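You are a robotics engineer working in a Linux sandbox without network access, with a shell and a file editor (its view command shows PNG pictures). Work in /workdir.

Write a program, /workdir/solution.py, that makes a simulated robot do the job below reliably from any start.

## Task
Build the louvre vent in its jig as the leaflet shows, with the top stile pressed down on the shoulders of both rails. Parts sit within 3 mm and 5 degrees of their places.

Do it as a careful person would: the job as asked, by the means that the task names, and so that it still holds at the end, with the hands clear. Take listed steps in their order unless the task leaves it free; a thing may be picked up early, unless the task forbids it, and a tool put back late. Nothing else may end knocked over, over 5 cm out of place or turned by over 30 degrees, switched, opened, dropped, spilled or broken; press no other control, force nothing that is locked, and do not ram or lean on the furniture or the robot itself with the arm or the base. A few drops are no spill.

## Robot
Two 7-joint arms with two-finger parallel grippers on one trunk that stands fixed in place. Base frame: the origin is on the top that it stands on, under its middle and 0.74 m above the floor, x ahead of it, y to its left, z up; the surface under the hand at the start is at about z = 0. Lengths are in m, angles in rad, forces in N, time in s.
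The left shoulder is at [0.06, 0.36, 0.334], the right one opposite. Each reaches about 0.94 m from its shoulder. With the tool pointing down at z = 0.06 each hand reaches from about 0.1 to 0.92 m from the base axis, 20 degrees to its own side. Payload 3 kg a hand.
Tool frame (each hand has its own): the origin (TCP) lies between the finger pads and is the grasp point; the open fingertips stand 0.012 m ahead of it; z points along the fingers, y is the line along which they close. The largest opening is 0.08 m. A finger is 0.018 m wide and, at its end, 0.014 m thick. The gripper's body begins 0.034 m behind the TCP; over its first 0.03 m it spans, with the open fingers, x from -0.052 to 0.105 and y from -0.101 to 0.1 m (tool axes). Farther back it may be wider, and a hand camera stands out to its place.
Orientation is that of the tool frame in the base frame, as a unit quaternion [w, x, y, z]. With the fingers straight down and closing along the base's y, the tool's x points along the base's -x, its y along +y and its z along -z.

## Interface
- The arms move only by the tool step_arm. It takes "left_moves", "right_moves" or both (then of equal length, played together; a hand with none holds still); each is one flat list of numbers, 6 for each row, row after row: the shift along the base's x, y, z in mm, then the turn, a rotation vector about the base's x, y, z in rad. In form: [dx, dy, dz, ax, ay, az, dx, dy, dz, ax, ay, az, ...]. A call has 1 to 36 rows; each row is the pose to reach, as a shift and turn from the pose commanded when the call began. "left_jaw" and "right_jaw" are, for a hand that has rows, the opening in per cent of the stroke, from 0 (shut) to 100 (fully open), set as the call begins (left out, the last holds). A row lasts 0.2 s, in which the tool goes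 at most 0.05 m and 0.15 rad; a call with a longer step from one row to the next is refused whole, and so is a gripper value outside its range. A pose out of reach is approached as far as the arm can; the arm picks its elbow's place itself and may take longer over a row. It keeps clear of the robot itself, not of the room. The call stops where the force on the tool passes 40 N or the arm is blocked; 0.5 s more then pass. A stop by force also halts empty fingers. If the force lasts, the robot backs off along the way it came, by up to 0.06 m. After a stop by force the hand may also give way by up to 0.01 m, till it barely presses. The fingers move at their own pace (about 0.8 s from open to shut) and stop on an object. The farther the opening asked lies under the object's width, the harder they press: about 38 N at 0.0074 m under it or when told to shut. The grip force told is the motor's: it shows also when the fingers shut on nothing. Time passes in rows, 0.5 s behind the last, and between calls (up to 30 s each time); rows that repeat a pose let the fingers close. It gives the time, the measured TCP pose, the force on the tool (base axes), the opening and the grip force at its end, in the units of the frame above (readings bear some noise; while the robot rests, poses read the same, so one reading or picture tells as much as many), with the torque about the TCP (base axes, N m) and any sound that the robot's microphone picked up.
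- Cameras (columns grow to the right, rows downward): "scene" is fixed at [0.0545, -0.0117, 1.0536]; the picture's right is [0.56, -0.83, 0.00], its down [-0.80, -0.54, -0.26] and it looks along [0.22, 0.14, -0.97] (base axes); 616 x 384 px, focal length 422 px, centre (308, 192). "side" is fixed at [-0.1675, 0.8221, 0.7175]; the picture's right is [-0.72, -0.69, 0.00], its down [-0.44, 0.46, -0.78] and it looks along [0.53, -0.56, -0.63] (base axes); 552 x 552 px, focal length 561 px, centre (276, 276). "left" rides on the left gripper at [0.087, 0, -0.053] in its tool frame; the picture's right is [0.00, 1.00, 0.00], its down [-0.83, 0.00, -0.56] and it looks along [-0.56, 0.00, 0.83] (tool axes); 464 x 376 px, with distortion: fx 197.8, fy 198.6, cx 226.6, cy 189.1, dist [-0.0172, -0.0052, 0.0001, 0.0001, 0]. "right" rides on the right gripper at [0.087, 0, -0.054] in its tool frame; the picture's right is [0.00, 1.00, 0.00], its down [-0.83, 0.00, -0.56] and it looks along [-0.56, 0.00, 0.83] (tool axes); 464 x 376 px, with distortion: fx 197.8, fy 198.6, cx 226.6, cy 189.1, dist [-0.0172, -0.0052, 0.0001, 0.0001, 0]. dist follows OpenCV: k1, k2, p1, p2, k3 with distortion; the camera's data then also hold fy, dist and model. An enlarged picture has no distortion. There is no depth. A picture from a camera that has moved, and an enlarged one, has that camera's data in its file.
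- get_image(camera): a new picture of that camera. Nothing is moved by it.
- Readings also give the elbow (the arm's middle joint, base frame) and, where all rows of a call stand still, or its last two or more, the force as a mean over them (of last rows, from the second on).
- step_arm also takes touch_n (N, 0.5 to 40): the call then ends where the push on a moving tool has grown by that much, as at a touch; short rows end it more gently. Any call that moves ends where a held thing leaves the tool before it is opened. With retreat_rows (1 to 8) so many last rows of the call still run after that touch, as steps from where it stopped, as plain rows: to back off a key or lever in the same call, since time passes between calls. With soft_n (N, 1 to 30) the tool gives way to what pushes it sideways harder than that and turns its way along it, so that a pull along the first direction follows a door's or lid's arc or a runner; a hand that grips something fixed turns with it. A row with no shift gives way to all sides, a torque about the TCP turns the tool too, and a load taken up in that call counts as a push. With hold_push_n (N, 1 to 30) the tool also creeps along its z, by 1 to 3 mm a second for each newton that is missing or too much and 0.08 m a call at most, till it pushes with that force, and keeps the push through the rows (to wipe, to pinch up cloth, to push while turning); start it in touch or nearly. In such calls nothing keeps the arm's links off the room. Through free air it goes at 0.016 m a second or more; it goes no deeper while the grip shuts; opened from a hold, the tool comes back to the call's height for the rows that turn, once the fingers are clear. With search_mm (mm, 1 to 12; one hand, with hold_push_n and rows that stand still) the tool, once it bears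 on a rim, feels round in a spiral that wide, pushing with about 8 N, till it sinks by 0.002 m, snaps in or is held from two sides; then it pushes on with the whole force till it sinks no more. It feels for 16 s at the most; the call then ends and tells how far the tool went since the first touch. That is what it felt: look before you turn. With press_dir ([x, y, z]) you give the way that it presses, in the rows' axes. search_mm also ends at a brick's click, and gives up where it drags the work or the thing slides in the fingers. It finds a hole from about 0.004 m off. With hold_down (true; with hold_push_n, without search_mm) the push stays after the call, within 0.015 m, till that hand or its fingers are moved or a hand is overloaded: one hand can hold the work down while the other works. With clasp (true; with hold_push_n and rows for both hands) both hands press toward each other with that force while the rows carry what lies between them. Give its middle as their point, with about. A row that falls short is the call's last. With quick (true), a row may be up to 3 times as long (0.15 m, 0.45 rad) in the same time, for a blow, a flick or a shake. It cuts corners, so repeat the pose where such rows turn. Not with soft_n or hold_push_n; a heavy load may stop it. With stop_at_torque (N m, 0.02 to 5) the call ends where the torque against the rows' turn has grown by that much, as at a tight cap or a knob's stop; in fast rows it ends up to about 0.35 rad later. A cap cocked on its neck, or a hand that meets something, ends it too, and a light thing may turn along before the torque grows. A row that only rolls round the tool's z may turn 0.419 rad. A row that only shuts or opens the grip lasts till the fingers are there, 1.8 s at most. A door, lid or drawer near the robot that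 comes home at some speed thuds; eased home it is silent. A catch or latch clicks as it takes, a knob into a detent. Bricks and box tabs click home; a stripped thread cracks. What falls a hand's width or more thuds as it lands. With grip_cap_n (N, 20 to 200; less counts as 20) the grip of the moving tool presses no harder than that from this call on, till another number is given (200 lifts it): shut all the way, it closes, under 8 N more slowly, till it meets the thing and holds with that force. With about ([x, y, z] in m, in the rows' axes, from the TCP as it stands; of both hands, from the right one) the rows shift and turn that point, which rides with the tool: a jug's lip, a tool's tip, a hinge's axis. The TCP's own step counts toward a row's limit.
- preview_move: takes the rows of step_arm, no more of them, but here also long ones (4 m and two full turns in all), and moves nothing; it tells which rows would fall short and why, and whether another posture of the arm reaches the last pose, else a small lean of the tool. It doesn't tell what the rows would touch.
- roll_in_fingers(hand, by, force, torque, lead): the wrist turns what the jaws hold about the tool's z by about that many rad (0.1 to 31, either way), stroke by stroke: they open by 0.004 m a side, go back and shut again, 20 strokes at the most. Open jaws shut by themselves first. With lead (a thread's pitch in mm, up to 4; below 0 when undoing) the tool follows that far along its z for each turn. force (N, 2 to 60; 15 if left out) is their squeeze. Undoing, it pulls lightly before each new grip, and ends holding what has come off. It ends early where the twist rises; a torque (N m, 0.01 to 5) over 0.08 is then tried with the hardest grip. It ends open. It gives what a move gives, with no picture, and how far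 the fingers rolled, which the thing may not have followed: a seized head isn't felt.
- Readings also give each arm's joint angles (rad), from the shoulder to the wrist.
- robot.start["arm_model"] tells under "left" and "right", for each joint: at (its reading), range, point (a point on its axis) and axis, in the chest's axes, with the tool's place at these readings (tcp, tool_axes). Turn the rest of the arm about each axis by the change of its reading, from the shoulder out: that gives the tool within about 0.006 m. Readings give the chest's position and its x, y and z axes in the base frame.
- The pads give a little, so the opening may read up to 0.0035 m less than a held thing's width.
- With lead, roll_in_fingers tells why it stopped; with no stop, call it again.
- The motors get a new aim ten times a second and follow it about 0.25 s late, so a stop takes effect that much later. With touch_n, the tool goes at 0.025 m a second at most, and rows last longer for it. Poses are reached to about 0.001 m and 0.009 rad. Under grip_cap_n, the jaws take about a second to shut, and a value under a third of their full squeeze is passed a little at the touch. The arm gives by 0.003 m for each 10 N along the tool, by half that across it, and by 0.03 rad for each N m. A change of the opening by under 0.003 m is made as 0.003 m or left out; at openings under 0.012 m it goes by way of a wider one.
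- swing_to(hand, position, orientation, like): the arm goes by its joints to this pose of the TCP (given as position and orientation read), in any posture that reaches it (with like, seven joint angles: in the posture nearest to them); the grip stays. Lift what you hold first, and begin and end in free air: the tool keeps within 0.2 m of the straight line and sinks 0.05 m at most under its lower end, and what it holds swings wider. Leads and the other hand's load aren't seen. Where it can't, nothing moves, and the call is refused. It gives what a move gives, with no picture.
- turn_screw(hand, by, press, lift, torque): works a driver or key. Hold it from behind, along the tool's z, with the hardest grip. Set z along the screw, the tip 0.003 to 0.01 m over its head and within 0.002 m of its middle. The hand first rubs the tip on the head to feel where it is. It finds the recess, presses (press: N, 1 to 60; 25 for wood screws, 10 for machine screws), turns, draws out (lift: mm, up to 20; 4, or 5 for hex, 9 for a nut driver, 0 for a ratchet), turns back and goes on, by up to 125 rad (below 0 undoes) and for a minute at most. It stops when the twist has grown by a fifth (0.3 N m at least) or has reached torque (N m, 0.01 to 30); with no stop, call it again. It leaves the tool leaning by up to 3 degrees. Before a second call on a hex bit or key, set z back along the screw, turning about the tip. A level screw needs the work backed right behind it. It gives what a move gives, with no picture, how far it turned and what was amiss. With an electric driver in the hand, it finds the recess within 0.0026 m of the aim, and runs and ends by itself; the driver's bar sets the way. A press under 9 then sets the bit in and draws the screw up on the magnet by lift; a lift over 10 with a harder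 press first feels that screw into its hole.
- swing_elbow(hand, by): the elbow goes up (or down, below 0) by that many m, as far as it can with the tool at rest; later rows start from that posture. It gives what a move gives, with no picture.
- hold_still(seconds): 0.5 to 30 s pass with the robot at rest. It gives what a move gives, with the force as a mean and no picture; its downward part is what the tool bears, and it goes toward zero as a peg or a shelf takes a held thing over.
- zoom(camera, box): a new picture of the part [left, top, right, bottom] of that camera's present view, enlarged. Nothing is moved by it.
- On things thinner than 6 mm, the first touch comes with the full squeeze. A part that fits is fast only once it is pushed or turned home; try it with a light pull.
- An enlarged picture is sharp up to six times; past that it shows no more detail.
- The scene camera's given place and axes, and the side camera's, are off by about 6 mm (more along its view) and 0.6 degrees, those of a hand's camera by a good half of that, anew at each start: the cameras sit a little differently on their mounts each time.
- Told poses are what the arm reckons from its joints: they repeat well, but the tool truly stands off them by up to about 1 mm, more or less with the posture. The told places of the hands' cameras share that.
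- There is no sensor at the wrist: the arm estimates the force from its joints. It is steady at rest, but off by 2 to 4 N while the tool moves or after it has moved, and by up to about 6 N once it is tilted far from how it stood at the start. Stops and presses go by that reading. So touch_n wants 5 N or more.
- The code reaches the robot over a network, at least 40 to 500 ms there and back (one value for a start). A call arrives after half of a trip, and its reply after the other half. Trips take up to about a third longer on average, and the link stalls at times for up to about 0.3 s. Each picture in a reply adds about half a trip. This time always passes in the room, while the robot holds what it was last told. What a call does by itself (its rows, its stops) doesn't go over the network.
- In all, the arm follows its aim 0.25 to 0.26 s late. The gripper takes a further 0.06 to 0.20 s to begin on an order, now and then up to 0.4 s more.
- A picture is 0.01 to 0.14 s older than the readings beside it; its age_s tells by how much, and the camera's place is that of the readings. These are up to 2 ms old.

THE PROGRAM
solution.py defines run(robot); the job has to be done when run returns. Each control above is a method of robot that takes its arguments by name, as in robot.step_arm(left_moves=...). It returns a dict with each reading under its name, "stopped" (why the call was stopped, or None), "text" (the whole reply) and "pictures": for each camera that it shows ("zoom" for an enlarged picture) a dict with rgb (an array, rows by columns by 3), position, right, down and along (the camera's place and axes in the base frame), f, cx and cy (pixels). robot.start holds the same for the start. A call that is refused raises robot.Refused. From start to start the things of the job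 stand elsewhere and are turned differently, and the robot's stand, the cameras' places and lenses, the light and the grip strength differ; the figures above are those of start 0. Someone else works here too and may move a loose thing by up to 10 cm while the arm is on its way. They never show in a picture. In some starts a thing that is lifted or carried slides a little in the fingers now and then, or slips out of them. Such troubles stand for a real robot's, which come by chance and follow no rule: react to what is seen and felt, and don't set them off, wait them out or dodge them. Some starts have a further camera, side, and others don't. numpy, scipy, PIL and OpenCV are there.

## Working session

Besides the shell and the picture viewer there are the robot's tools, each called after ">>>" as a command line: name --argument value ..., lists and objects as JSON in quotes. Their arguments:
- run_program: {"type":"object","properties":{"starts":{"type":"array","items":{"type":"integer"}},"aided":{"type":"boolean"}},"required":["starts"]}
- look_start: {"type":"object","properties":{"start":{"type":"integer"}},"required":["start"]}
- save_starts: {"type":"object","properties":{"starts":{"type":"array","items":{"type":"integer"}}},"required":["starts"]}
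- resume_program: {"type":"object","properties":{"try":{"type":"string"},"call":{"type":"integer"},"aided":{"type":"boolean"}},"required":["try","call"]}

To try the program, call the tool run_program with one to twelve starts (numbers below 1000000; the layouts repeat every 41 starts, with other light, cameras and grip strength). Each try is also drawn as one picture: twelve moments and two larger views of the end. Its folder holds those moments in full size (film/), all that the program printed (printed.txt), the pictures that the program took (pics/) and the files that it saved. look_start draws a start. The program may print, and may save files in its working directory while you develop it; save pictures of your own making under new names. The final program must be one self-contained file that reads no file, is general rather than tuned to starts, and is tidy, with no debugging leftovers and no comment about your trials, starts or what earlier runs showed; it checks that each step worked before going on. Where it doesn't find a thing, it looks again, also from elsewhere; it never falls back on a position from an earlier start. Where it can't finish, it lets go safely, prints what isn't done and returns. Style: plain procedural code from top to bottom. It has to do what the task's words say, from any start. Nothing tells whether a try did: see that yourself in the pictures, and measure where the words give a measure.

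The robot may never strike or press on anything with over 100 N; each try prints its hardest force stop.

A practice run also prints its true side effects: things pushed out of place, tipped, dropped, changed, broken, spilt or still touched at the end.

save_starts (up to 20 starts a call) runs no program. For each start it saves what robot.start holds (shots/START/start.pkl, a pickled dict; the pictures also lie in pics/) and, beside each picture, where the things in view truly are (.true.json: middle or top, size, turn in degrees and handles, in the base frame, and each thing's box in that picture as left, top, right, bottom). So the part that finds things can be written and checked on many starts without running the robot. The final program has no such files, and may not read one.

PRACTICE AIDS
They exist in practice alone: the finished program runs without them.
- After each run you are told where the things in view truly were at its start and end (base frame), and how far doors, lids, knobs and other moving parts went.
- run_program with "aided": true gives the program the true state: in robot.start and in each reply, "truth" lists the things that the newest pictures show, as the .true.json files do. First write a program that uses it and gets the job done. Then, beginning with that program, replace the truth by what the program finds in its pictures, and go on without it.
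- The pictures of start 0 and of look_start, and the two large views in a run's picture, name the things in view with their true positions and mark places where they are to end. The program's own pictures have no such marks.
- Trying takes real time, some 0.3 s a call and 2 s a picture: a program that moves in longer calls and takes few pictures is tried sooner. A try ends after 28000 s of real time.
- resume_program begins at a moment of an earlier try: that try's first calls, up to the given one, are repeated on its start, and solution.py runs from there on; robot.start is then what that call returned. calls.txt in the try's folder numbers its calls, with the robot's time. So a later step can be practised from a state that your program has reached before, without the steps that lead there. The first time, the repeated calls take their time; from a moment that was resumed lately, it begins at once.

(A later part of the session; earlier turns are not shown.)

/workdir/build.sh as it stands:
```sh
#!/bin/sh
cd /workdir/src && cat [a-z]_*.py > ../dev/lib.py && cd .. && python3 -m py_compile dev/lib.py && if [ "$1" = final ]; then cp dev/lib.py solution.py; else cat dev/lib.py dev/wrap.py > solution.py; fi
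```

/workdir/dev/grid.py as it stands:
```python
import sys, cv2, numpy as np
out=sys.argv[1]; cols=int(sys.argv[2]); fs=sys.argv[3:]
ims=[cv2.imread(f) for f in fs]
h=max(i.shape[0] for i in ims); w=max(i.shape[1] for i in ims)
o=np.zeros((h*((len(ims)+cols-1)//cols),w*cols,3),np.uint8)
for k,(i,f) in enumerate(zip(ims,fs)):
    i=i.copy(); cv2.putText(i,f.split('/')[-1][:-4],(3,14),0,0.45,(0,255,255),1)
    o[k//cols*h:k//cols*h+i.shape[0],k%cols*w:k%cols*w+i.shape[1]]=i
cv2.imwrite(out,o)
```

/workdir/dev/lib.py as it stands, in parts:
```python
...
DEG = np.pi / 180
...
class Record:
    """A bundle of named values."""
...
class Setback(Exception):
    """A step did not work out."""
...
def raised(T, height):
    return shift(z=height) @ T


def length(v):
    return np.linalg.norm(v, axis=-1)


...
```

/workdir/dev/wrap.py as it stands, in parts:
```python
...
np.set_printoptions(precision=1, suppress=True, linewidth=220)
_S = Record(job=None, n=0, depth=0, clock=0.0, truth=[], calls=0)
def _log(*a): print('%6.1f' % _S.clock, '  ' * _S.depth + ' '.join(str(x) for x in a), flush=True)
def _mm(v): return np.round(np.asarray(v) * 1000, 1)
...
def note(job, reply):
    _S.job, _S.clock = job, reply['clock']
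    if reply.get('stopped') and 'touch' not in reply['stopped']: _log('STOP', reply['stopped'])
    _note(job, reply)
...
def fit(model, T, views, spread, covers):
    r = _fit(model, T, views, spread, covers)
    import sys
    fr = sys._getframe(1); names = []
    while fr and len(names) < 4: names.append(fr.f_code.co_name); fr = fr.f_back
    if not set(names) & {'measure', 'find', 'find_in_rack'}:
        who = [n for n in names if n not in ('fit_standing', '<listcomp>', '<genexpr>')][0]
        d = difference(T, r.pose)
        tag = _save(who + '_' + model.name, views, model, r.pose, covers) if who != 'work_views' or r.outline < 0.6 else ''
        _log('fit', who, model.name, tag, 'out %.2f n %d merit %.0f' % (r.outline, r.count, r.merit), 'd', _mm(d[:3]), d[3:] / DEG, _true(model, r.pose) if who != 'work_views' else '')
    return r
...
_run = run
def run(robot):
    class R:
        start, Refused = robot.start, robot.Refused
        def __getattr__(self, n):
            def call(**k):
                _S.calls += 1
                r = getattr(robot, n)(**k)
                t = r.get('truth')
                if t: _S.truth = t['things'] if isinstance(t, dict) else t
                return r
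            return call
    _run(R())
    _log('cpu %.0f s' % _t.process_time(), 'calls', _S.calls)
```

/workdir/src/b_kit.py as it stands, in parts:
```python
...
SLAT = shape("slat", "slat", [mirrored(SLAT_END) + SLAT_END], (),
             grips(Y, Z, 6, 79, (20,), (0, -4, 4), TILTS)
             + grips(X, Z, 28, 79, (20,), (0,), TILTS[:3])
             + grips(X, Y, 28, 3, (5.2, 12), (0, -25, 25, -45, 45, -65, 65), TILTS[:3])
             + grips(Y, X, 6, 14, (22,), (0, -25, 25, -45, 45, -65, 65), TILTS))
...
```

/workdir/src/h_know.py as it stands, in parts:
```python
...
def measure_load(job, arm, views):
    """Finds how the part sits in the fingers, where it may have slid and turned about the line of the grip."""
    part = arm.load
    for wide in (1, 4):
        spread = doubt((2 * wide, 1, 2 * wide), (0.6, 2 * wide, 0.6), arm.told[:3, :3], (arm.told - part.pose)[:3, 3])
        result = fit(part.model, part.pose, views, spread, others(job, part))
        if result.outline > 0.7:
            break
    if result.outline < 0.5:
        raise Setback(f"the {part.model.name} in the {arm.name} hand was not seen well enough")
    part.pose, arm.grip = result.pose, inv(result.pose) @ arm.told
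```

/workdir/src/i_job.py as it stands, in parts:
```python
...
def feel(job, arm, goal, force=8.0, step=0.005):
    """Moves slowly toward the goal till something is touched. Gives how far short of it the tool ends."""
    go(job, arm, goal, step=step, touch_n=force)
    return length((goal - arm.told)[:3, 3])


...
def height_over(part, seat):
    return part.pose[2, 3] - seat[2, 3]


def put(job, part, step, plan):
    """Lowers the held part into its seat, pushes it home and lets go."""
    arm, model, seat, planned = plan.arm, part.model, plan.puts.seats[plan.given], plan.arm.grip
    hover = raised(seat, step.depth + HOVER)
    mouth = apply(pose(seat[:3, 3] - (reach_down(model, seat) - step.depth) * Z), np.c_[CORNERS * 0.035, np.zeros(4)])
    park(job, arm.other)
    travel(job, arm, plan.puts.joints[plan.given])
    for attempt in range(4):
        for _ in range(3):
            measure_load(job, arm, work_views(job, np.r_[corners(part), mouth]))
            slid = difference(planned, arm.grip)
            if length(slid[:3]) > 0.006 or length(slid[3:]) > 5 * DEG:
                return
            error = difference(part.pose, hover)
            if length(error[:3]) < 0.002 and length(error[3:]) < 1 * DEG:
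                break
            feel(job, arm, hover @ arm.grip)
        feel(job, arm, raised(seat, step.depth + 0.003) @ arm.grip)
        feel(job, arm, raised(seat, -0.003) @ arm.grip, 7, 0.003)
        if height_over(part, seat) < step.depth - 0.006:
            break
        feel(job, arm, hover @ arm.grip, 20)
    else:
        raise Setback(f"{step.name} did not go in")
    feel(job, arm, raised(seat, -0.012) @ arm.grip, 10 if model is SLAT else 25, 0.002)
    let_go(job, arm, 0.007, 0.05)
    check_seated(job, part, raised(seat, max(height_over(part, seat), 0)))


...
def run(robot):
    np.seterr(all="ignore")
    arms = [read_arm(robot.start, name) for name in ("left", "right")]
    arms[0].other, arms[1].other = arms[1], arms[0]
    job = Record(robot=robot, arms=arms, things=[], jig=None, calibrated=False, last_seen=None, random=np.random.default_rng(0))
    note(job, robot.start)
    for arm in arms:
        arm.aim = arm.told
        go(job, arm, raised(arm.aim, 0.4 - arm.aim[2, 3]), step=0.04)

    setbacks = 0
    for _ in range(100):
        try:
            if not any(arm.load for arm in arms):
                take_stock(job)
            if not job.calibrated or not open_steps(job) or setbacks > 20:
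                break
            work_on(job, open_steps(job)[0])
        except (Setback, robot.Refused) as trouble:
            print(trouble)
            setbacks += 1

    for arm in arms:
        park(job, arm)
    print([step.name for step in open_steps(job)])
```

>>> run_program --starts '[38]' --aided true

```text
start 38: the program ran to its end; ended at 837 s after 574 calls; force stops 0; side effects: vent slat0 is still touched; picture: runs/013_start38/film.png
truly, at the start (base frame, m): slotted stile middle [0.338, 0.131, 0.012], turned -87.0 degrees; slotted stile middle [0.407, 0.172, 0.012], turned -85.0 degrees; vent rail middle [0.424, 0.376, 0.017], turned 23.0 degrees; vent rail middle [0.19, 0.446, 0.018], turned 2.0 degrees; louvre slat middle [0.268, -0.096, 0.085], turned 0.0 degrees; louvre slat middle [0.268, -0.148, 0.085], turned 0.0 degrees; louvre slat middle [0.268, -0.204, 0.085], turned 0.0 degrees; louvre slat middle [0.352, -0.1, 0.085], turned 0.0 degrees; louvre slat middle [0.352, -0.148, 0.085], turned 0.0 degrees; louvre slat middle [0.352, -0.2, 0.085], turned 0.0 degrees; leaflet middle [0.584, 0.15, 0.133], turned -90.0 degrees
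truly, at the end (base frame, m): slotted stile middle [0.235, 0.15, 0.024], turned -90.0 degrees; slotted stile middle [0.407, 0.172, 0.012], turned -85.0 degrees; vent rail middle [0.424, 0.376, 0.017], turned 23.0 degrees; vent rail middle [0.19, 0.446, 0.018], turned 2.0 degrees; louvre slat middle [0.323, -0.516, 0.421], turned 4.0 degrees; louvre slat middle [0.268, -0.148, 0.085], turned 0.0 degrees; louvre slat middle [0.268, -0.204, 0.085], turned 0.0 degrees; louvre slat middle [0.352, -0.1, 0.085], turned 0.0 degrees; louvre slat middle [0.352, -0.148, 0.085], turned 0.0 degrees; louvre slat middle [0.352, -0.2, 0.085], turned 0.0 degrees
  0.  0.1] true-err [ 0.8  1.  -1.5]
 806.3   fit work_views stile  out 0.89 n 41 merit 114 d [-0.5 -0.6  0.7] [-0.  0. -0.] 
 806.3   fit work_views stile  out 0.89 n 35 merit 66 d [ 1.9 -0.7  0.3] [-0.  0. -0.] 
 806.3   fit measure_load slat f119 out 0.95 n 191 merit 142 d [ 0.  -0.5  0. ] [-0.1 -0.  -0. ] true-err [-0.2  1.7 -1.2]
 810.7   STOP stopped in row 6 (right hand): the force on the tool changed by as much as was asked; the commanded pose now lies on the row's line, as far along as the tool got
 810.7   feel right F 7 short 22.1 at [235.4 225.4 178.7] force [-0.3  1.1  2.1] load [234.4 226.  109.8]
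 812.3   fit work_views stile  out 0.86 n 41 merit 114 d [-0.6 -0.6  0.7] [-0.  0. -0.] 
 812.3   fit work_views stile  out 0.92 n 35 merit 65 d [ 1.7 -0.8  0.3] [-0. -0. -0.] 
 812.3   fit measure_load slat f120 out 0.95 n 190 merit 141 d [ 0.1  0.3 -0. ] [ 0.1 -0.  -0.1] true-err [ 0.1  1.3 -1.4]
 816.6   STOP stopped in row 5 (right hand): the force on the tool changed by as much as was asked; the commanded pose now lies on the row's line, as far along as the tool got
 816.6   feel right F 7 short 22.1 at [235.4 225.2 178.7] force [-0.2  1.3  1.6] load [234.6 226.1 109.8]
 818.2   fit work_views stile  out 0.89 n 41 merit 113 d [-0.6 -0.6  0.7] [-0.  0. -0.] 
 818.2   fit work_views stile  out 0.92 n 35 merit 64 d [ 1.8 -0.7  0.3] [-0. -0. -0.] 
 818.2   fit measure_load slat f121 out 0.96 n 190 merit 139 d [-0.1  0.1 -0.1] [-0.   0.  -0.1] true-err [-0.   1.7 -1.4]
 822.3   STOP stopped in row 5 (right hand): the force on the tool changed by as much as was asked; the commanded pose now lies on the row's line, as far along as the tool got
 822.3   feel right F 7 short 21.9 at [235.4 225.  178.6] force [-0.5  2.4  1.9] load [234.6 226.2 109.6]
 824.3   fit work_views stile  out 0.88 n 40 merit 113 d [-0.6 -0.6  0.7] [-0.  0. -0.] 
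 824.3   fit work_views stile  out 0.92 n 35 merit 65 d [ 1.7 -0.7  0.3] [-0. -0. -0.] 
 824.3   fit measure_load slat f122 out 0.97 n 191 merit 139 d [-0.2  0.  -0.2] [ 0.1 -0.  -0. ] true-err [ 0.2  1.6 -1.4]
 828.6   STOP stopped in row 6 (right hand): the force on the tool changed by as much as was asked; the commanded pose now lies on the row's line, as far along as the tool got
 828.6   feel right F 7 short 21.8 at [235.3 224.8 178.7] force [0.  2.6 1.4] load [234.2 225.8 109.5]
slat 1 did not go in
['slat 1', 'slat 2', 'slat 3', 'slat 4', 'slat 5', 'slat 6', 'the rails', 'the top stile']
 836.6 cpu 97 s calls 574
```

```bash
cd /workdir && ls src runs/013_start38 | head -30; head -60 runs/013_start38/printed.txt | cut -c1-260
```

```text
runs/013_start38:
calls.txt
f001_calibrate_jig.jpg
f002_calibrate_jig.jpg
f003_calibrate_jig.jpg
f004_calibrate_jig.jpg
f005_calibrate_jig.jpg
f006_calibrate_jig.jpg
f007_calibrate_jig.jpg
f008_calibrate_jig.jpg
f009_study.jpg
f010_look_again_stile.jpg
f011_work_views_jig.jpg
f012_measure_load_stile.jpg
f013_measure_load_stile.jpg
f014_check_seated_jig.jpg
f015_check_seated_jig.jpg
f016_check_seated_stile.jpg
f017_look_again_slat.jpg
f018_measure_load_slat.jpg
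f019_measure_load_slat.jpg
f020_measure_load_slat.jpg
f021_measure_load_slat.jpg
f022_measure_load_slat.jpg
f023_measure_load_slat.jpg
f024_measure_load_slat.jpg
f025_measure_load_slat.jpg
f026_measure_load_slat.jpg
f027_measure_load_slat.jpg
f028_measure_load_slat.jpg
   2.9 survey False
  27.1 found (22 s)  missing []
  57.2 fit calibrate jig f001 out 0.96 n 79 merit 135 d [1.9 7.1 1.3] [ 0.5 -0.2  0.1] 
  60.2 fit calibrate jig f002 out 0.97 n 117 merit 171 d [-1.7  6.9  1.7] [ 0.1  0.2 -0. ] 
  63.5 fit calibrate jig f003 out 0.92 n 101 merit 136 d [-5.3  7.1 -1.5] [0.2 0.2 0.1] 
  66.8 fit calibrate jig f004 out 0.96 n 106 merit 149 d [ 4.5  5.  -2.5] [ 0.5 -0.1  0. ] 
  78.2 fit calibrate jig f005 out 0.97 n 146 merit 193 d [-0.8  9.5 -1.8] [0.3 0.1 0. ] 
  81.6 fit calibrate jig f006 out 0.97 n 94 merit 141 d [-2.   3.4 -1.1] [-0.1  0.   0.1] 
  84.3 fit calibrate jig f007 out 0.86 n 108 merit 125 d [-1.1  1.4 -2.8] [0.  0.  0.1] 
  90.9 fit calibrate jig f008 out 0.96 n 136 merit 158 d [ 4.4  6.8 -1.4] [ 0.2 -0.3  0.1] 
  90.9 found (17 s) slat rack [ 311. -151.   -0.]; slat [269. -98.  85.]; slat [ 353. -150.   85.]; slat [ 269. -204.   84.]; slat [ 353. -100.   84.]; slat [ 353. -201.   84.]; slat [ 268. -150.   85.]; rail stand [308. 440.   0.]; leaflet [582. 149. 134.]; s
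  90.9 calibrated jig [234.9 150.1   0. ] [array([ 2.5,  0.1,  3.6, -0.2,  4.2,  3.2]), array([ 1.8, -2.7, -0.6,  3.6,  0.5,  1.6])]
  90.9 study stile
 114.3   measure stile f009 out 0.97 merit 265 [339.3 130.2  11.4] up [ 0. -0.  1.] true-err [ 1.3 -0.8 -0.6]
 114.3 pick right stile at [339.3 130.2  11.4] grip [ 0.  0. 14.] z[ 0.  0. -1.] y[0. 1. 0.] cost 1.3
 122.6   fit look_again stile f010 out 0.96 n 102 merit 130 d [0.2 1.  0.8] [-0.2  0.   0.1] true-err [1.5 0.1 0.2]
 133.3 put right the bottom stile cost 0.7
 136.8   fit work_views jig  out 0.82 n 14 merit 55 d [-0.4 -0.3  0.2] [-0. -0. -0.] 
 136.8   fit work_views jig f011 out 0.00 n 0 merit -inf d [0. 0. 0.] [0. 0. 0.] 
 136.8   fit measure_load stile f012 out 0.96 n 153 merit 194 d [ 0.7 -0.5 -0.5] [0.3 0.4 0.5] true-err [ 0.1  0.5 -0.4]
 141.3   fit work_views jig  out 0.93 n 42 merit 73 d [-0.6 -0.4  0.2] [-0. -0. -0.] 
 141.3   fit work_views jig  out 0.89 n 76 merit 41 d [1.3 0.  0. ] [-0.  0.  0.] 
 141.3   fit measure_load stile f013 out 0.98 n 150 merit 218 d [-1.7  0.4  0.1] [-0.  -0.1 -0.8] true-err [-0.7  0.3 -0. ]
 146.2   STOP stopped in row 7 (right hand): the force on the tool changed by as much as was asked; the commanded pose now lies on the row's line, as far along as the tool got
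 146.2   feel right F 7 short 3.1 at [235.4 150.2  38.2] force [-1.7  2.9 -0.1] load [234.6 150.1  24.1]
 148.3   STOP stopped in row 6 (right hand): the force on the tool changed by as much as was asked; the commanded pose now lies on the row's line, as far along as the tool got
 148.3   feel right F 25 short 11.9 at [235.5 150.2  38. ] force [-1.2  1.9  2.8] load [234.6 150.1  23.9]
 152.9   fit check_seated jig f014 out 0.92 n 72 merit 106 d [-0.5 -0.4  0.4] [-0. -0. -0.] 
 152.9   fit check_seated jig f015 out 0.95 n 107 merit 80 d [ 1.2 -0.   0.4] [-0.  0.  0.] 
 152.9   fit check_seated stile f016 out 0.97 n 152 merit 240 d [-0.   0.4 -0.2] [-0.1  0.2  0.2] true-err [-0.1  0.4 -0.2]
 152.9 pick right slat at [268.8 -98.3  85.1] grip [ 0.  0. 71.] z[ 0.  0. -1.] y[-1.  0.  0.] cost 1.5
 160.9   fit look_again slat f017 out 0.88 n 135 merit 100 d [-0.3  3.1 -1. ] [-1.3 -0.2  0.2] true-err [ 0.4  0.9 -0.9]
 171.7 put right slat 1 cost 0.7
 175.8   fit work_views stile  out 0.92 n 45 merit 71 d [-0.6 -0.3  0.5] [-0.  0. -0.] 
 175.8   fit work_views stile  out 0.94 n 51 merit 106 d [ 1.3 -0.   0.3] [-0.  0.  0.] 
 175.8   fit measure_load slat f018 out 0.79 n 228 merit 125 d [0.1 1.2 0.9] [-1.   1.3 -0.5] true-err [-0.2 -0.  -0.5]
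 179.7   fit work_views stile  out 0.83 n 26 merit 88 d [-0.5 -0.3  0.4] [ 0.  0. -0.] 
 179.7   fit work_views stile  out 0.92 n 45 merit 99 d [1.  0.1 0.6] [-0.  0. -0.] 
 179.7   fit measure_load slat f019 out 0.78 n 188 merit 111 d [-0.3 -0.1 -0. ] [ 0.  -0.1 -0.2] true-err [ 0.1 -0.3 -0.3]
 184.4   STOP stopped in row 6 (right hand): the force on the tool changed by as much as was asked; the commanded pose now lies on the row's line, as far along as the tool got
 184.4   feel right F 7 short 21.4 at [233.1 223.8 179.2] force [-0.6  3.1  1.3] load [234.2 225.6 109.1]
 186.2   fit work_views stile  out 0.80 n 27 merit 84 d [-0.5 -0.3  0.5] [ 0.  0. -0.] 
 186.2   fit work_views stile  out 0.92 n 46 merit 101 d [0.8 0.1 0.4] [-0.  0. -0.] 
 186.2   fit measure_load slat f020 out 0.77 n 188 merit 115 d [-0.1 -0.   0.2] [-0.1  0.1 -0.3] true-err [-0.3  0.5 -0.3]
 190.6   STOP stopped in row 5 (right hand): the force on the tool changed by as much as was asked; the commanded pose now lies on the row's line, as far along as the tool got
 190.6   feel right F 7 short 21.9 at [233.5 223.2 179.5] force [-1.2  0.9  0.3] load [234.5 225.5 109.5]
 192.4   fit work_views stile  out 0.80 n 27 merit 86 d [-0.3 -0.2  0.3] [-0.  0. -0.] 
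 192.4   fit work_views stile  out 0.94 n 44 merit 100 d [0.9 0.3 0.5] [-0.  0. -0.] 
 192.4   fit measure_load slat f021 out 0.80 n 189 merit 116 d [-0.1 -0.8 -0.3] [-0.1  0.1 -0.3] true-err [ 0.2 -0.6 -1. ]
 196.8   STOP stopped in row 6 (right hand): the force on the tool changed by as much as was asked; the commanded pose now lies on the row's line, as far along as the tool got
 196.8   feel right F 7 short 21.6 at [233.4 223.8 179.5] force [-0.2 -0.4  0.2] load [234.4 225.4 109.3]
 198.7   fit work_views stile  out 0.79 n 26 merit 86 d [-0.3 -0.2  0.3] [-0.  0. -0.] 
 198.7   fit work_views stile  out 0.92 n 45 merit 102 d [1.1 0.2 0.6] [-0.  0. -0.] 
 198.7   fit measure_load slat f022 out 0.80 n 188 merit 115 d [-0.2 -0.1  0.1] [-0.1  0.  -0.2] true-err [-0.6 -0.  -0.5]
 203.0   STOP stopped in row 5 (right hand): the force on the tool changed by as much as was asked; the commanded pose now lies on the row's line, as far along as the tool got
 203.0   feel right F 7 short 21.9 at [234.2 223.8 179.7] force [-1.2  1.7  1.6] load [234.9 225.3 109.5]
slat 1 did not go in
 204.8 put right slat 1 cost 0.7
 207.2   fit work_views stile  out 0.91 n 44 merit 69 d [-0.2 -0.2  0.4] [-0.  0. -0.] 
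 207.2   fit work_views stile  out 0.94 n 51 merit 104 d [1.4 0.  0.2] [-0.  0. -0.] 
```

```bash
cd /workdir && python3 dev/grid.py view/g.png 1 runs/013_start38/f017*.jpg runs/013_start38/f018*.jpg runs/013_start38/f020*.jpg; grep -n "" runs/013_start38/calls.txt | sed -n '95,125p' | cut -c1-250; cat runs/009_start0/printed.txt | grep -A1 seat | head -20 | cut -c1-250
```

```text
95:95 211.8 s step_arm
96:96 212.1 s zoom
97:97 212.6 s zoom
98:98 215.1 s step_arm
99:99 216.9 s step_arm
100:100 218.6 s step_arm
101:101 218.9 s zoom
102:102 219.3 s zoom
103:103 221.0 s step_arm
104:104 222.8 s step_arm
105:105 224.7 s step_arm
106:106 225.0 s zoom
107:107 225.6 s zoom
108:108 227.3 s step_arm
109:109 229.1 s step_arm
110:110 230.9 s step_arm
111:111 231.2 s zoom
112:112 231.7 s zoom
113:113 233.4 s step_arm
114:114 235.3 s step_arm
115:115 237.2 s step_arm
116:116 239.5 s swing_to
117:117 239.8 s zoom
118:118 240.3 s zoom
119:119 243.4 s step_arm
120:120 243.8 s zoom
121:121 244.2 s zoom
122:122 245.9 s step_arm
123:123 247.9 s step_arm
124:124 249.6 s step_arm
125:125 249.9 s zoom
seat right err [ 0.3  0.  28.  -2.3  2.9 -1.6] stopped in row 1 (right hand): the held thing left the tool; the commanded pose is now the measured one 14.4 [-1.6, 0.3, 0.8] 0.0 29.0 ['stopped in row 1 (right hand): the held thing left the tool; the c
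stile at [0.33525541 0.1500051  0.04101771]
--
seat right err [-0.2  0.4  3.  -0.6 -1.9  2.5] stopped in row 11 (right hand): the force on the tool changed by as much as was asked; the commanded pose now lies on the row's line, as far along as the tool got 37.5 [-0.8, -0.7, 1.5] 0.0059 37.9 ["sto
slat z [-2.19470863e-05  3.73441734e-04 -1.00576019e-03]
--
seat right err [-0.3  0.4 17.3  1.1  4.4 -2.3] stopped in row 7 (right hand): the force on the tool changed by as much as was asked; the commanded pose now lies on the row's line, as far along as the tool got 58.6 [-1.8, -0.4, 0.7] 0.0052 38.3 ["stop
slat z [-0.0005719   0.00051762  0.01325444]
--
seat right err [-0.4 -0.2  3.1  0.5 -3.1  0.9] stopped in row 11 (right hand): the force on the tool changed by as much as was asked; the commanded pose now lies on the row's line, as far along as the tool got 80.7 [0.6, -0.5, 1.0] 0.0059 37.6 ["stop
slat z [-0.00016748 -0.00018696 -0.00085115]
--
seat right err [-0.7 -0.  -0.9  0.4 -0.1  0.8] None 100.9 [-1.0, -0.7, 0.7] 0.0 29.5 
slat z [-6.58746612e-04 -9.79657717e-06 -4.93188505e-03]
--
seat right err [-0.4 -0.  -0.5 -3.   1.1  0.7] None 121.5 [-0.1, -0.9, 1.0] 0.0 29.4 
slat z [-0.00051214 -0.00023261 -0.00451147]
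--
seat right err [-0.1 -0.1  3.2 -3.3 -0.7  2.8] stopped in row 11 (right hand): the force on the tool changed by as much as was asked; the commanded pose now lies on the row's line, as far along as the tool got 142.9 [0.2, 0.0, 0.4] 0.0059 38.1 ["stop
slat z [-9.77067181e-06 -2.98565629e-04 -7.59508963e-04]
```

View /workdir/view/g.png

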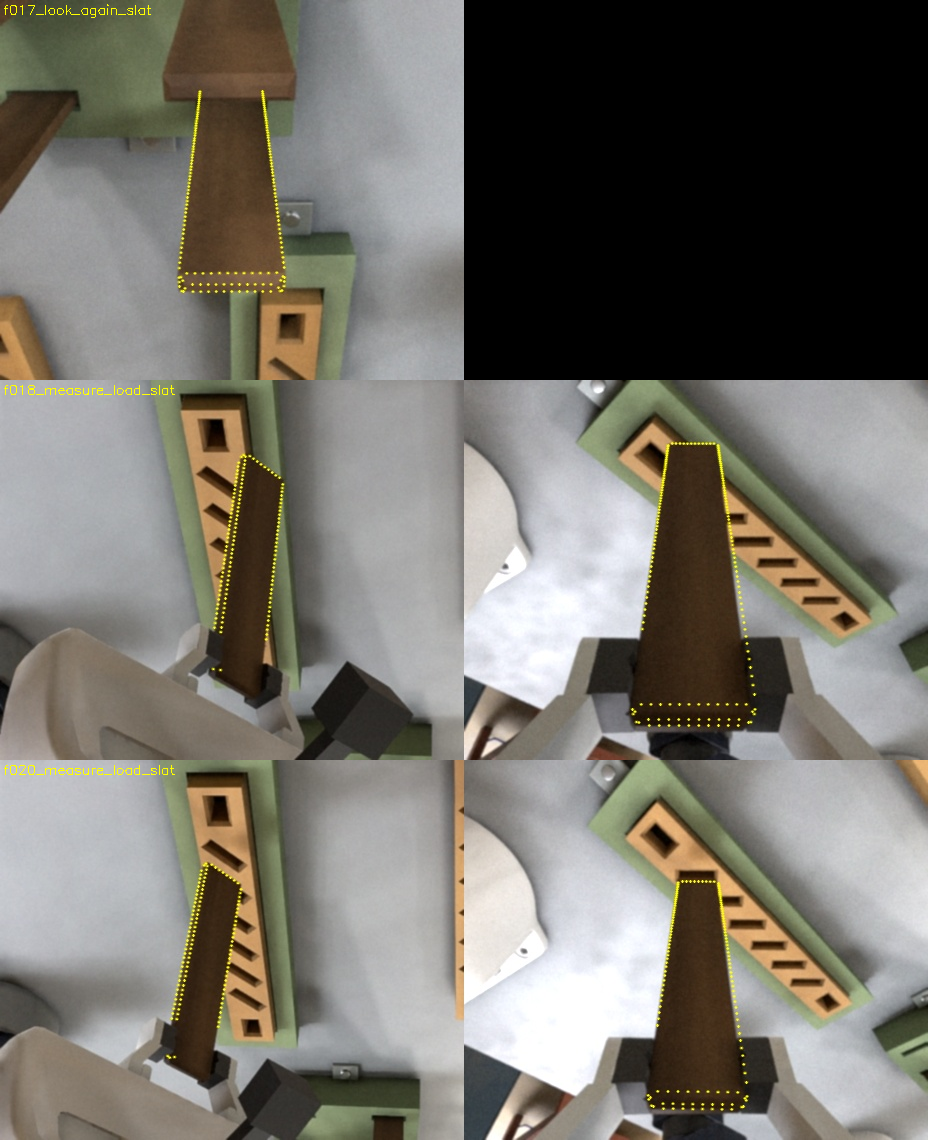

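```bash
cd /workdir && grep -n "18[0-9]\.[0-9] s" runs/013_start38/calls.txt; cat > dev/x6.py <<'E'

def run(robot):
    np.seterr(all="ignore"); np.set_printoptions(precision=1, suppress=True, linewidth=220)
    r=robot.hold_still(seconds=0.5)
    print(r['right_position'],r['right_force'])
    for k in range(22):
        r=robot.step_arm(right_moves=[0,0,-0.75,0,0,0,0,0,-1.5,0,0,0]+[0,0,-1.5,0,0,0]*3)
        print(k,np.array(r['right_position'])*1000,np.array(r['right_force']),np.round(r['right_wrist_torque'],2).tolist(),r['right_finger_gap'],r['stopped'])
        if r['stopped']: break
    r=robot.get_image(camera='left'); t=r['truth']; t=t['things'] if isinstance(t,dict) else t
    print([(x['name'],x['centre']) for x in t if 'slat' in x['name'] or 'stile' in x['name']])
E
cat dev/lib.py dev/x6.py > solution.py
```

```text
73:73 180.4 s zoom
74:74 182.3 s step_arm
75:75 184.4 s step_arm
76:76 186.2 s step_arm
77:77 186.5 s zoom
78:78 187.0 s zoom
79:79 188.7 s step_arm
```

>>> resume_program --try "013_start38" --call 74 --aided true

```text
start 38: the program ran to its end; ended at 224 s after 24 calls; force stops 0; side effects: vent slat0 is still touched; picture: runs/014_start38/film.png
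truly, at the start (base frame, m): slotted stile middle [0.338, 0.131, 0.012], turned -87.0 degrees; slotted stile middle [0.407, 0.172, 0.012], turned -85.0 degrees; vent rail middle [0.424, 0.376, 0.017], turned 23.0 degrees; vent rail middle [0.19, 0.446, 0.018], turned 2.0 degrees; louvre slat middle [0.268, -0.096, 0.085], turned 0.0 degrees; louvre slat middle [0.268, -0.148, 0.085], turned 0.0 degrees; louvre slat middle [0.268, -0.204, 0.085], turned 0.0 degrees; louvre slat middle [0.352, -0.1, 0.085], turned 0.0 degrees; louvre slat middle [0.352, -0.148, 0.085], turned 0.0 degrees; louvre slat middle [0.352, -0.2, 0.085], turned 0.0 degrees; leaflet middle [0.584, 0.15, 0.133], turned -90.0 degrees
truly, at the end (base frame, m): slotted stile middle [0.235, 0.15, 0.024], turned -90.0 degrees; slotted stile middle [0.407, 0.172, 0.012], turned -85.0 degrees; vent rail middle [0.424, 0.376, 0.017], turned 23.0 degrees; vent rail middle [0.19, 0.446, 0.018], turned 2.0 degrees; louvre slat middle [0.235, 0.225, 0.091], turned 136.0 degrees; louvre slat middle [0.268, -0.148, 0.085], turned 0.0 degrees; louvre slat middle [0.268, -0.204, 0.085], turned 0.0 degrees; louvre slat middle [0.352, -0.1, 0.085], turned 0.0 degrees; louvre slat middle [0.352, -0.148, 0.085], turned 0.0 degrees; louvre slat middle [0.352, -0.2, 0.085], turned 0.0 degrees; leaflet middle [0.584, 0.15, 0.133], turned -90.0 degrees
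[0.2339, 0.2232, 0.1875] [0.3, 1.2, 2.1]
0 [233.7 223.2 186.4] [0.1 1.9 1. ] [-0.08, 0.12, 0.11] 0.0281 None
1 [233.6 223.2 184.8] [-0.4  0.9  1.4] [0.04, 0.08, 0.09] 0.0281 None
2 [233.9 223.3 183.5] [-1.7  0.4  0.1] [0.11, -0.08, 0.09] 0.0281 None
3 [233.9 223.2 181.1] [-3.5  0.2  0.8] [0.11, -0.22, 0.1] 0.0281 None
4 [233.7 223.1 180.3] [-1.2  0.6  1. ] [0.08, -0.02, 0.12] 0.0281 None
5 [233.5 223.  179.3] [-1.4  0.7  3.6] [0.06, 0.04, 0.11] 0.0281 None
6 [233.4 223.3 179.2] [-1.7  0.5  6.5] [-0.03, 0.03, 0.05] 0.0281 None
7 [233.7 223.8 179.2] [-2.  -0.1  8.6] [-0.06, 0.0, -0.02] 0.0281 None
8 [233.6 223.1 175.6] [0.5 0.5 3.8] [0.05, 0.17, -0.02] 0.0281 None
9 [233.6 223.1 173.6] [ 0.7 -0.6  3. ] [0.14, 0.26, -0.05] 0.0281 None
10 [233.7 223.2 172.3] [0.1 0.8 3.8] [-0.04, 0.24, -0.05] 0.0281 None
11 [233.8 223.3 171. ] [0.1 1.5 2. ] [-0.02, 0.24, -0.1] 0.0281 None
12 [233.9 223.5 169.4] [1.3 0.7 2.6] [-0.02, 0.36, -0.03] 0.0281 None
13 [233.8 223.3 167.5] [0.9 1.6 3.4] [-0.04, 0.27, -0.05] 0.0281 None
14 [233.8 223.2 165.8] [0.  1.1 3.4] [0.02, 0.16, -0.03] 0.0281 None
15 [233.9 223.2 164.6] [0.9 2.4 4.3] [-0.13, 0.25, -0.08] 0.0281 None
16 [233.8 223.4 163.4] [-1.7  1.9  5.8] [-0.14, 0.0, -0.1] 0.0281 None
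17 [233.9 223.3 162. ] [-0.6  2.4  3.5] [-0.11, 0.06, -0.11] 0.0281 None
18 [234.  223.5 160.2] [-0.5  1.   2.7] [-0.02, 0.08, -0.04] 0.0281 None
19 [234.1 223.7 159.9] [0.  0.6 4.8] [-0.06, 0.16, -0.05] 0.0281 None
20 [233.9 223.6 159.9] [0.6 1.2 9.7] [-0.15, 0.16, -0.05] 0.0281 None
21 [234.4 224.  160.3] [-0.1 -0.9 11.7] [-0.17, 0.16, -0.08] 0.0281 None
[('slotted stile', [0.235, 0.15, 0.024]), ('slotted stile', [0.407, 0.172, 0.012]), ('louvre slat', [0.235, 0.225, 0.091]), ('louvre slat', [0.268, -0.148, 0.085]), ('louvre slat', [0.268, -0.204, 0.085]), ('louvre slat', [0.352, -0.1, 0.085]), ('louvre slat', [0.352, -0.148, 0.085]), ('louvre slat', [0.352, -0.2, 0.085])]
```

```bash
cd /workdir && python3 - <<'E'
p='src/i_job.py'; s=open(p).read()
s=s.replace('''        feel(job, arm, raised(seat, -0.003) @ arm.grip, 7, 0.003)
        if height_over(part, seat) < step.depth - 0.006:
            break
        feel(job, arm, hover @ arm.grip, 20)
    else:
        raise Setback(f"{step.name} did not go in")
    feel(job, arm, raised(seat, -0.012) @ arm.grip, 10 if model is SLAT else 25, 0.002)
''','''        feel(job, arm, raised(seat, -0.009) @ arm.grip, 20, 0.002)
        if height_over(part, seat) < step.depth - 0.008:
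            break
        feel(job, arm, hover @ arm.grip, 25)
    else:
        raise Setback(f"{step.name} did not go in")
''')
open(p,'w').write(s)
p='src/h_know.py'; s=open(p).read()
s=s.replace("(0.6, 2 * wide, 0.6)","(0.6, 2 * wide, 1.2)")
open(p,'w').write(s)
p='dev/wrap.py'; s=open(p).read()
s=s.replace("'touch' not in reply","'as much as was asked' not in reply")
s=s.replace("        _log('fit', who,","        if who != 'work_views' or r.outline < 0.6 or length(d[:3]) > 0.002: _log('fit', who,")
s=s.replace("    _run(R())\n    _log('cpu %.0f s' % _t.process_time(), 'calls', _S.calls)","    t0 = _t.time(); _run(R())\n    for k in range(_PAD): print(' ' * 99)\n    _log('cpu %.0f s' % _t.process_time(), 'real %.0f s' % (_t.time() - t0), 'calls', _S.calls)")
s=s.replace("_S = Record(","_PAD = 0\n_S = Record(")
# log to a file so that the run's reply stays short
s=s.replace("def _log(*a): print('%6.1f' % _S.clock, '  ' * _S.depth + ' '.join(str(x) for x in a), flush=True)","_LOG = open('log.txt', 'w'); _print = print\ndef _log(*a): _print('%6.1f' % _S.clock, '  ' * _S.depth + ' '.join(str(x) for x in a), flush=True, file=_LOG)\ndef print(*a): _log('PRINT', *a); _print('%.0f' % _S.clock, *a)")
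s=s.replace("    for k in range(_PAD): print(' ' * 99)\n    _log('cpu","    print('cpu").replace("_PAD = 0\n","")
open(p,'w').write(s)
E
sed -i 's/print(\[step.name for step in open_steps(job)\])/print([step.name for step in open_steps(job)])/; s/setbacks > 20/setbacks > 8/' src/i_job.py; ./build.sh
```

```text
(no output)
```

>>> run_program --starts '[38]' --aided true

```text
start 38: the program ran to its end; ended at 515 s after 306 calls; force stops 0; side effects: vent slat0 is still touched; picture: runs/015_start38/film.png
truly, at the start (base frame, m): slotted stile middle [0.338, 0.131, 0.012], turned -87.0 degrees; slotted stile middle [0.407, 0.172, 0.012], turned -85.0 degrees; vent rail middle [0.424, 0.376, 0.017], turned 23.0 degrees; vent rail middle [0.19, 0.446, 0.018], turned 2.0 degrees; louvre slat middle [0.268, -0.096, 0.085], turned 0.0 degrees; louvre slat middle [0.268, -0.148, 0.085], turned 0.0 degrees; louvre slat middle [0.268, -0.204, 0.085], turned 0.0 degrees; louvre slat middle [0.352, -0.1, 0.085], turned 0.0 degrees; louvre slat middle [0.352, -0.148, 0.085], turned 0.0 degrees; louvre slat middle [0.352, -0.2, 0.085], turned 0.0 degrees; leaflet middle [0.584, 0.15, 0.133], turned -90.0 degrees
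truly, at the end (base frame, m): slotted stile middle [0.235, 0.149, 0.024], turned -90.0 degrees; slotted stile middle [0.407, 0.172, 0.012], turned -85.0 degrees; vent rail middle [0.424, 0.376, 0.017], turned 23.0 degrees; vent rail middle [0.19, 0.446, 0.018], turned 2.0 degrees; louvre slat middle [0.324, -0.518, 0.421], turned 4.0 degrees; louvre slat middle [0.268, -0.148, 0.085], turned 0.0 degrees; louvre slat middle [0.268, -0.204, 0.085], turned 0.0 degrees; louvre slat middle [0.352, -0.1, 0.085], turned 0.0 degrees; louvre slat middle [0.352, -0.148, 0.085], turned 0.0 degrees; louvre slat middle [0.352, -0.2, 0.085], turned 0.0 degrees
209 slat 1 did not go in
244 slat 1 did not go in
279 slat 1 did not go in
316 slat 1 did not go in
363 slat 1 did not go in
401 slat 1 did not go in
438 slat 1 did not go in
473 slat 1 did not go in
508 slat 1 did not go in
514 ['slat 1', 'slat 2', 'slat 3', 'slat 4', 'slat 5', 'slat 6', 'the rails', 'the top stile']
514 cpu 75 s real 1100 s calls 306
```

```bash
cd /workdir && sed -n '14,50p' runs/015_start38/log.txt | cut -c1-200;  grep -n "18[0-9]\.[0-9] s" runs/015_start38/calls.txt
```

```text
 113.8   measure stile f009 out 0.97 merit 265 [339.5 130.2  11.5] up [ 0. -0.  1.] true-err [ 1.5 -0.8 -0.5]
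 113.8 pick right stile at [339.5 130.2  11.5] grip [ 0.  0. 14.] z[ 0.  0. -1.] y[0. 1. 0.] cost 1.3
 122.5   fit look_again stile f010 out 0.97 n 100 merit 130 d [0.1 1.  0.9] [-0.2  0.   0.1] true-err [1.6 0.1 0.4]
 133.0 put right the bottom stile cost 0.7
 136.2   fit work_views jig f011 out 0.00 n 0 merit -inf d [0. 0. 0.] [0. 0. 0.] 
 136.2   fit measure_load stile f012 out 0.98 n 151 merit 194 d [ 0.3 -0.6  0.2] [0.2 0.4 0.3] true-err [ 0.5 -0.2  0.6]
 140.6   fit measure_load stile f013 out 0.98 n 154 merit 221 d [-1.2  0.  -0.8] [-0.3 -0.3 -0.5] true-err [-0.5  0.1  0.5]
 146.7   feel right F 20 short 8.4 at [235.5 150.7  38.2] force [-2.6  0.7  1. ] load [235.1 150.2  23.4]
 151.4   fit check_seated jig f014 out 0.92 n 73 merit 100 d [-1.1 -0.2  0.8] [-0. -0. -0.] 
 151.4   fit check_seated jig f015 out 0.83 n 116 merit 79 d [ 1.4 -0.   0.4] [-0.  0.  0.] 
 151.4   fit check_seated stile f016 out 0.97 n 152 merit 239 d [ 0.2  0.4 -0.2] [-0.1  0.2  0.1] true-err [ 0.1  0.5 -0.2]
 151.4 pick right slat at [268.8 -98.2  84.8] grip [ 0.  0. 71.] z[ 0.  0. -1.] y[-1.  0.  0.] cost 1.5
 159.5   fit look_again slat f017 out 0.89 n 133 merit 97 d [-0.3  3.2 -0.5] [-1.5 -0.2  0. ] true-err [ 0.5  0.9 -0.7]
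 170.4 put right slat 1 cost 0.7
 174.7   fit measure_load slat f018 out 0.80 n 227 merit 129 d [-0.1  1.2  1.3] [-0.9  1.3 -1.1] true-err [ 0.4  0.9 -0.6]
 178.5   fit measure_load slat f019 out 0.77 n 188 merit 111 d [-0.  -0.1 -0.6] [-0.1 -0.  -0.8] true-err [ 0.2  0.2 -0.8]
 180.6   fit measure_load slat f020 out 0.77 n 189 merit 113 d [ 0.1 -0.4 -0.1] [-0.1 -0.  -0.4] true-err [ 0.1  0.3 -0.9]
 186.1   feel right F 20 short 28.0 at [233.6 224.  179.9] force [-2.2  1.6  1.3] load [235.3 226.3 109.7]
 187.7   fit measure_load slat f021 out 0.82 n 188 merit 116 d [-0.2 -0.5  0.1] [-0.6  0.3 -0.2] true-err [ 0.4 -0.2 -1.1]
 193.3   feel right F 20 short 28.1 at [233.2 223.8 179.9] force [0.1 2.3 0.9] load [235.  225.9 109.8]
 194.9   fit measure_load slat f022 out 0.78 n 190 merit 118 d [-0.2 -0.2 -0.1] [-0.4  0.2 -0.3] true-err [ 0.1  0.2 -0.8]
 200.4   feel right F 20 short 27.9 at [233.3 223.4 179.7] force [-0.1  1.9  3.7] load [235.1 225.8 109.5]
 202.2   fit measure_load slat f023 out 0.77 n 191 merit 116 d [-1.1 -0.3 -0.1] [-0.4  0.4  0. ] true-err [ 0.2  0.9 -1.3]
 207.4   feel right F 20 short 28.0 at [233.9 223.8 179.8] force [0.  0.2 1.9] load [234.7 226.5 109.6]
 209.3 PRINT slat 1 did not go in
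 209.3 put right slat 1 cost 0.8
 211.9   fit measure_load slat f024 out 0.82 n 232 merit 134 d [ 0.1 -0.2  0.9] [-0.3  0.5  0.5] true-err [-0.1  0.9 -0.8]
 215.8   fit measure_load slat f025 out 0.78 n 192 merit 115 d [-0.3 -0.5 -0.7] [-0.2  0.1 -0.3] true-err [-0.   1.  -0.6]
 221.3   feel right F 20 short 27.9 at [233.3 224.  179.5] force [-0.9  2.8  1.1] load [234.8 226.6 109.6]
 223.1   fit measure_load slat f026 out 0.81 n 194 merit 118 d [-0.4 -1.1  0.2] [-0.7  0.3 -0. ] true-err [ 0.6  0.8 -1.1]
 228.6   feel right F 20 short 28.1 at [233.2 224.1 179.4] force [-0.4 -0.3  1.1] load [234.6 226.  109.7]
 230.2   fit measure_load slat f027 out 0.77 n 194 merit 119 d [-0.2 -0.3  0.1] [-0.1  0.2 -0.2] true-err [ 0.6  0.6 -0.4]
 235.4   feel right F 20 short 28.4 at [233.5 223.9 179.6] force [0.  0.2 0.9] load [235.  226.1 110. ]
 237.0   fit measure_load slat f028 out 0.79 n 194 merit 120 d [-0.5 -0.3 -0.1] [-0.5  0.2 -0.1] true-err [ 0.4  0.6 -0.8]
 242.4   feel right F 20 short 27.9 at [233.8 222.9 179.3] force [0.1 3.1 4.7] load [235.  225.4 109.6]
 244.2 PRINT slat 1 did not go in
 244.2 put right slat 1 cost 0.9
73:73 180.6 s step_arm
74:74 180.9 s zoom
75:75 181.4 s zoom
76:76 183.2 s step_arm
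77:77 186.1 s step_arm
78:78 187.7 s step_arm
79:79 188.0 s zoom
80:80 188.5 s zoom
```

```bash
cd /workdir && cat > dev/x6.py <<'E'

def run(robot):
    np.seterr(all="ignore"); np.set_printoptions(precision=1, suppress=True, linewidth=220)
    def show(k,r):
        w,x,y,z=r['right_orientation']; R=Rotation.from_quat([x,y,z,w]).as_matrix()
        t=robot.get_image(camera='left')['truth']; t=t['things'] if isinstance(t,dict) else t
        s=[x for x in t if 'slat' in x['name'] and x['centre'][1]>0.1][0]
        print(k,np.array(r['right_position'])*1000,'yaw %.1f'%(np.arctan2(R[1,1],R[0,1])/DEG),np.array(r['right_force']),np.round(r['right_wrist_torque'],2).tolist(),r['right_finger_gap'],r['stopped'],np.array(s['centre'])*1000,s['yaw'],s['tilt'])
    show(-1,robot.hold_still(seconds=0.5))
    show(-1,robot.step_arm(right_moves=[0,0,-2,0,0,0]*3))
    for a in [1,1,1,-1,-1,-1,-1,-1,-1,1,1,1]:
        show(a,robot.step_arm(right_moves=[0,0,0,0,0,a*DEG]*3))
E
cat dev/lib.py dev/x6.py > solution.py
```

```text
(no output)
```

>>> resume_program --try "015_start38" --call 77 --aided true

```text
start 38: the program ran to its end; ended at 212 s after 28 calls; force stops 0; side effects: vent slat0 is still touched; picture: runs/016_start38/film.png
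truly, at the start (base frame, m): slotted stile middle [0.338, 0.131, 0.012], turned -87.0 degrees; slotted stile middle [0.407, 0.172, 0.012], turned -85.0 degrees; vent rail middle [0.424, 0.376, 0.017], turned 23.0 degrees; vent rail middle [0.19, 0.446, 0.018], turned 2.0 degrees; louvre slat middle [0.268, -0.096, 0.085], turned 0.0 degrees; louvre slat middle [0.268, -0.148, 0.085], turned 0.0 degrees; louvre slat middle [0.268, -0.204, 0.085], turned 0.0 degrees; louvre slat middle [0.352, -0.1, 0.085], turned 0.0 degrees; louvre slat middle [0.352, -0.148, 0.085], turned 0.0 degrees; louvre slat middle [0.352, -0.2, 0.085], turned 0.0 degrees; leaflet middle [0.584, 0.15, 0.133], turned -90.0 degrees
truly, at the end (base frame, m): slotted stile middle [0.235, 0.15, 0.024], turned -90.0 degrees; slotted stile middle [0.407, 0.172, 0.012], turned -85.0 degrees; vent rail middle [0.424, 0.376, 0.017], turned 23.0 degrees; vent rail middle [0.19, 0.446, 0.018], turned 2.0 degrees; louvre slat middle [0.235, 0.225, 0.108], turned 136.0 degrees; louvre slat middle [0.268, -0.148, 0.085], turned 0.0 degrees; louvre slat middle [0.268, -0.204, 0.085], turned 0.0 degrees; louvre slat middle [0.352, -0.1, 0.085], turned 0.0 degrees; louvre slat middle [0.352, -0.148, 0.085], turned 0.0 degrees; louvre slat middle [0.352, -0.2, 0.085], turned 0.0 degrees; leaflet middle [0.584, 0.15, 0.133], turned -90.0 degrees
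-1 [233.4 223.  180.1] yaw -42.4 [-0.8  2.7  0.5] [0.06, -0.09, -0.1] 0.0281 None [234. 225. 111.] 138.0 0
-1 [233.5 223.3 179.9] yaw -42.5 [-1.1  2.5  3.8] [-0.1, -0.07, -0.18] 0.0281 None [235. 225. 111.] 137.0 0
1 [233.8 224.  180.1] yaw -41.6 [-3.6  3.   3.7] [-0.24, -0.21, -0.22] 0.0281 None [235. 225. 111.] 138.0 0
1 [233.5 223.7 180.4] yaw -40.5 [-1.   0.   6.4] [0.04, -0.06, -0.21] 0.0281 None [235. 225. 111.] 139.0 0
1 [234.  223.5 180.8] yaw -39.5 [0.2 0.4 6.9] [0.12, 0.06, -0.2] 0.0281 None [235. 225. 111.] 140.0 0
-1 [233.7 223.9 180.7] yaw -40.1 [-1.1 -0.1  5.6] [0.01, -0.06, -0.1] 0.0281 None [235. 225. 111.] 140.0 0
-1 [233.7 223.5 180.3] yaw -41.2 [-1.6  1.7  5.6] [0.05, 0.0, -0.09] 0.0281 None [235. 225. 111.] 139.0 0
-1 [233.3 223.8 179.9] yaw -42.4 [-0.9  0.2  3.3] [0.11, -0.14, -0.01] 0.0281 None [234. 225. 111.] 138.0 0
-1 [233.7 223.3 179.6] yaw -43.0 [-0.5  3.4  3.6] [-0.12, -0.12, -0.05] 0.0281 None [235. 225. 110.] 137.0 0
-1 [233.5 223.5 177.6] yaw -44.1 [0.1 3.  2.2] [-0.13, 0.06, 0.08] 0.0281 None [234. 225. 108.] 136.0 0
-1 [233.6 223.6 177.7] yaw -45.1 [-1.7 -0.3  0.4] [0.19, -0.11, 0.06] 0.0281 None [235. 225. 108.] 135.0 0
1 [233.6 223.5 177.5] yaw -44.1 [-0.9  0.9  1. ] [0.04, -0.04, 0.09] 0.0281 None [234. 225. 108.] 136.0 0
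1 [233.9 223.5 177.6] yaw -43.8 [-1.   0.4  1.4] [0.07, 0.0, -0.7] 0.0281 None [235. 225. 108.] 136.0 0
1 [233.5 223.4 177.5] yaw -42.2 [-1.6  0.6  2.2] [0.0, -0.09, -0.7] 0.0281 None [235. 225. 108.] 136.0 0
```

```bash
cd /workdir; stat -c '%y %n' runs/012_*/views.pkl runs/012_*/film.png runs/013*/f001* runs/013*/film.png runs/015*/f001* runs/015*/film.png runs/016*/film.png| cut -c12-19,36- | sort; stat -c '%y %n' runs/015*/pics/*.png | cut -c12-22,36- | head -30; python3 - <<'E'
import re,collections
t0=0;c=collections.Counter();n=collections.Counter()
for l in open('/workdir/runs/015_start38/calls.txt'):
    p=l.split()
    try: t=float(p[1])
    except: continue
    c[p[3]]+=t-t0;n[p[3]]+=1;t0=t
print(c,n)
E
```

```text
00:00:00 runs/012_start0/film.png
00:00:00 runs/012_start12/film.png
00:00:00 runs/012_start16/film.png
00:00:00 runs/012_start20/film.png
00:00:00 runs/012_start21/film.png
00:00:00 runs/012_start27/film.png
00:00:00 runs/012_start31/film.png
00:00:00 runs/012_start33/film.png
00:00:00 runs/012_start38/film.png
00:00:00 runs/012_start5/film.png
00:00:00 runs/012_start8/film.png
00:00:00 runs/012_start9/film.png
00:00:00 runs/013_start38/film.png
00:00:00 runs/015_start38/film.png
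00:00:00 runs/016_start38/film.png
01:11:14 runs/012_start5/views.pkl
01:11:17 runs/012_start38/views.pkl
01:11:19 runs/012_start21/views.pkl
01:11:21 runs/012_start9/views.pkl
01:11:42 runs/012_start33/views.pkl
01:11:42 runs/012_start8/views.pkl
01:11:43 runs/012_start20/views.pkl
01:11:46 runs/012_start31/views.pkl
01:12:03 runs/012_start27/views.pkl
01:12:05 runs/012_start16/views.pkl
01:12:06 runs/012_start0/views.pkl
01:12:08 runs/012_start12/views.pkl
01:36:45 runs/013_start38/f001_calibrate_jig.jpg
02:44:45 runs/015_start38/f001_calibrate_jig.jpg
00:00:00.00 runs/015_start38/pics/000_left.png
00:00:00.00 runs/015_start38/pics/000_right.png
00:00:00.00 runs/015_start38/pics/000_scene.png
00:00:00.00 runs/015_start38/pics/000_side.png
00:00:00.00 runs/015_start38/pics/006_zoom.png
00:00:00.00 runs/015_start38/pics/008_zoom.png
00:00:00.00 runs/015_start38/pics/011_zoom.png
00:00:00.00 runs/015_start38/pics/015_zoom.png
00:00:00.00 runs/015_start38/pics/017_zoom.png
00:00:00.00 runs/015_start38/pics/020_zoom.png
00:00:00.00 runs/015_start38/pics/025_zoom.png
00:00:00.00 runs/015_start38/pics/028_zoom.png
00:00:00.00 runs/015_start38/pics/030_zoom.png
00:00:00.00 runs/015_start38/pics/033_zoom.png
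00:00:00.00 runs/015_start38/pics/038_zoom.png
00:00:00.00 runs/015_start38/pics/041_zoom.png
00:00:00.00 runs/015_start38/pics/043_zoom.png
00:00:00.00 runs/015_start38/pics/046_zoom.png
00:00:00.00 runs/015_start38/pics/049_zoom.png
00:00:00.00 runs/015_start38/pics/051_zoom.png
00:00:00.00 runs/015_start38/pics/055_zoom.png
00:00:00.00 runs/015_start38/pics/063_zoom.png
00:00:00.00 runs/015_start38/pics/064_zoom.png
00:00:00.00 runs/015_start38/pics/066_zoom.png
00:00:00.00 runs/015_start38/pics/067_zoom.png
00:00:00.00 runs/015_start38/pics/073_zoom.png
00:00:00.00 runs/015_start38/pics/074_zoom.png
00:00:00.00 runs/015_start38/pics/078_zoom.png
00:00:00.00 runs/015_start38/pics/086_zoom.png
00:00:00.00 runs/015_start38/pics/087_zoom.png
Counter({'step_arm': 316.5999999999998, 'swing_to': 149.39999999999998, 'zoom': 48.40000000000018}) Counter({'step_arm': 141, 'zoom': 128, 'swing_to': 37})
```

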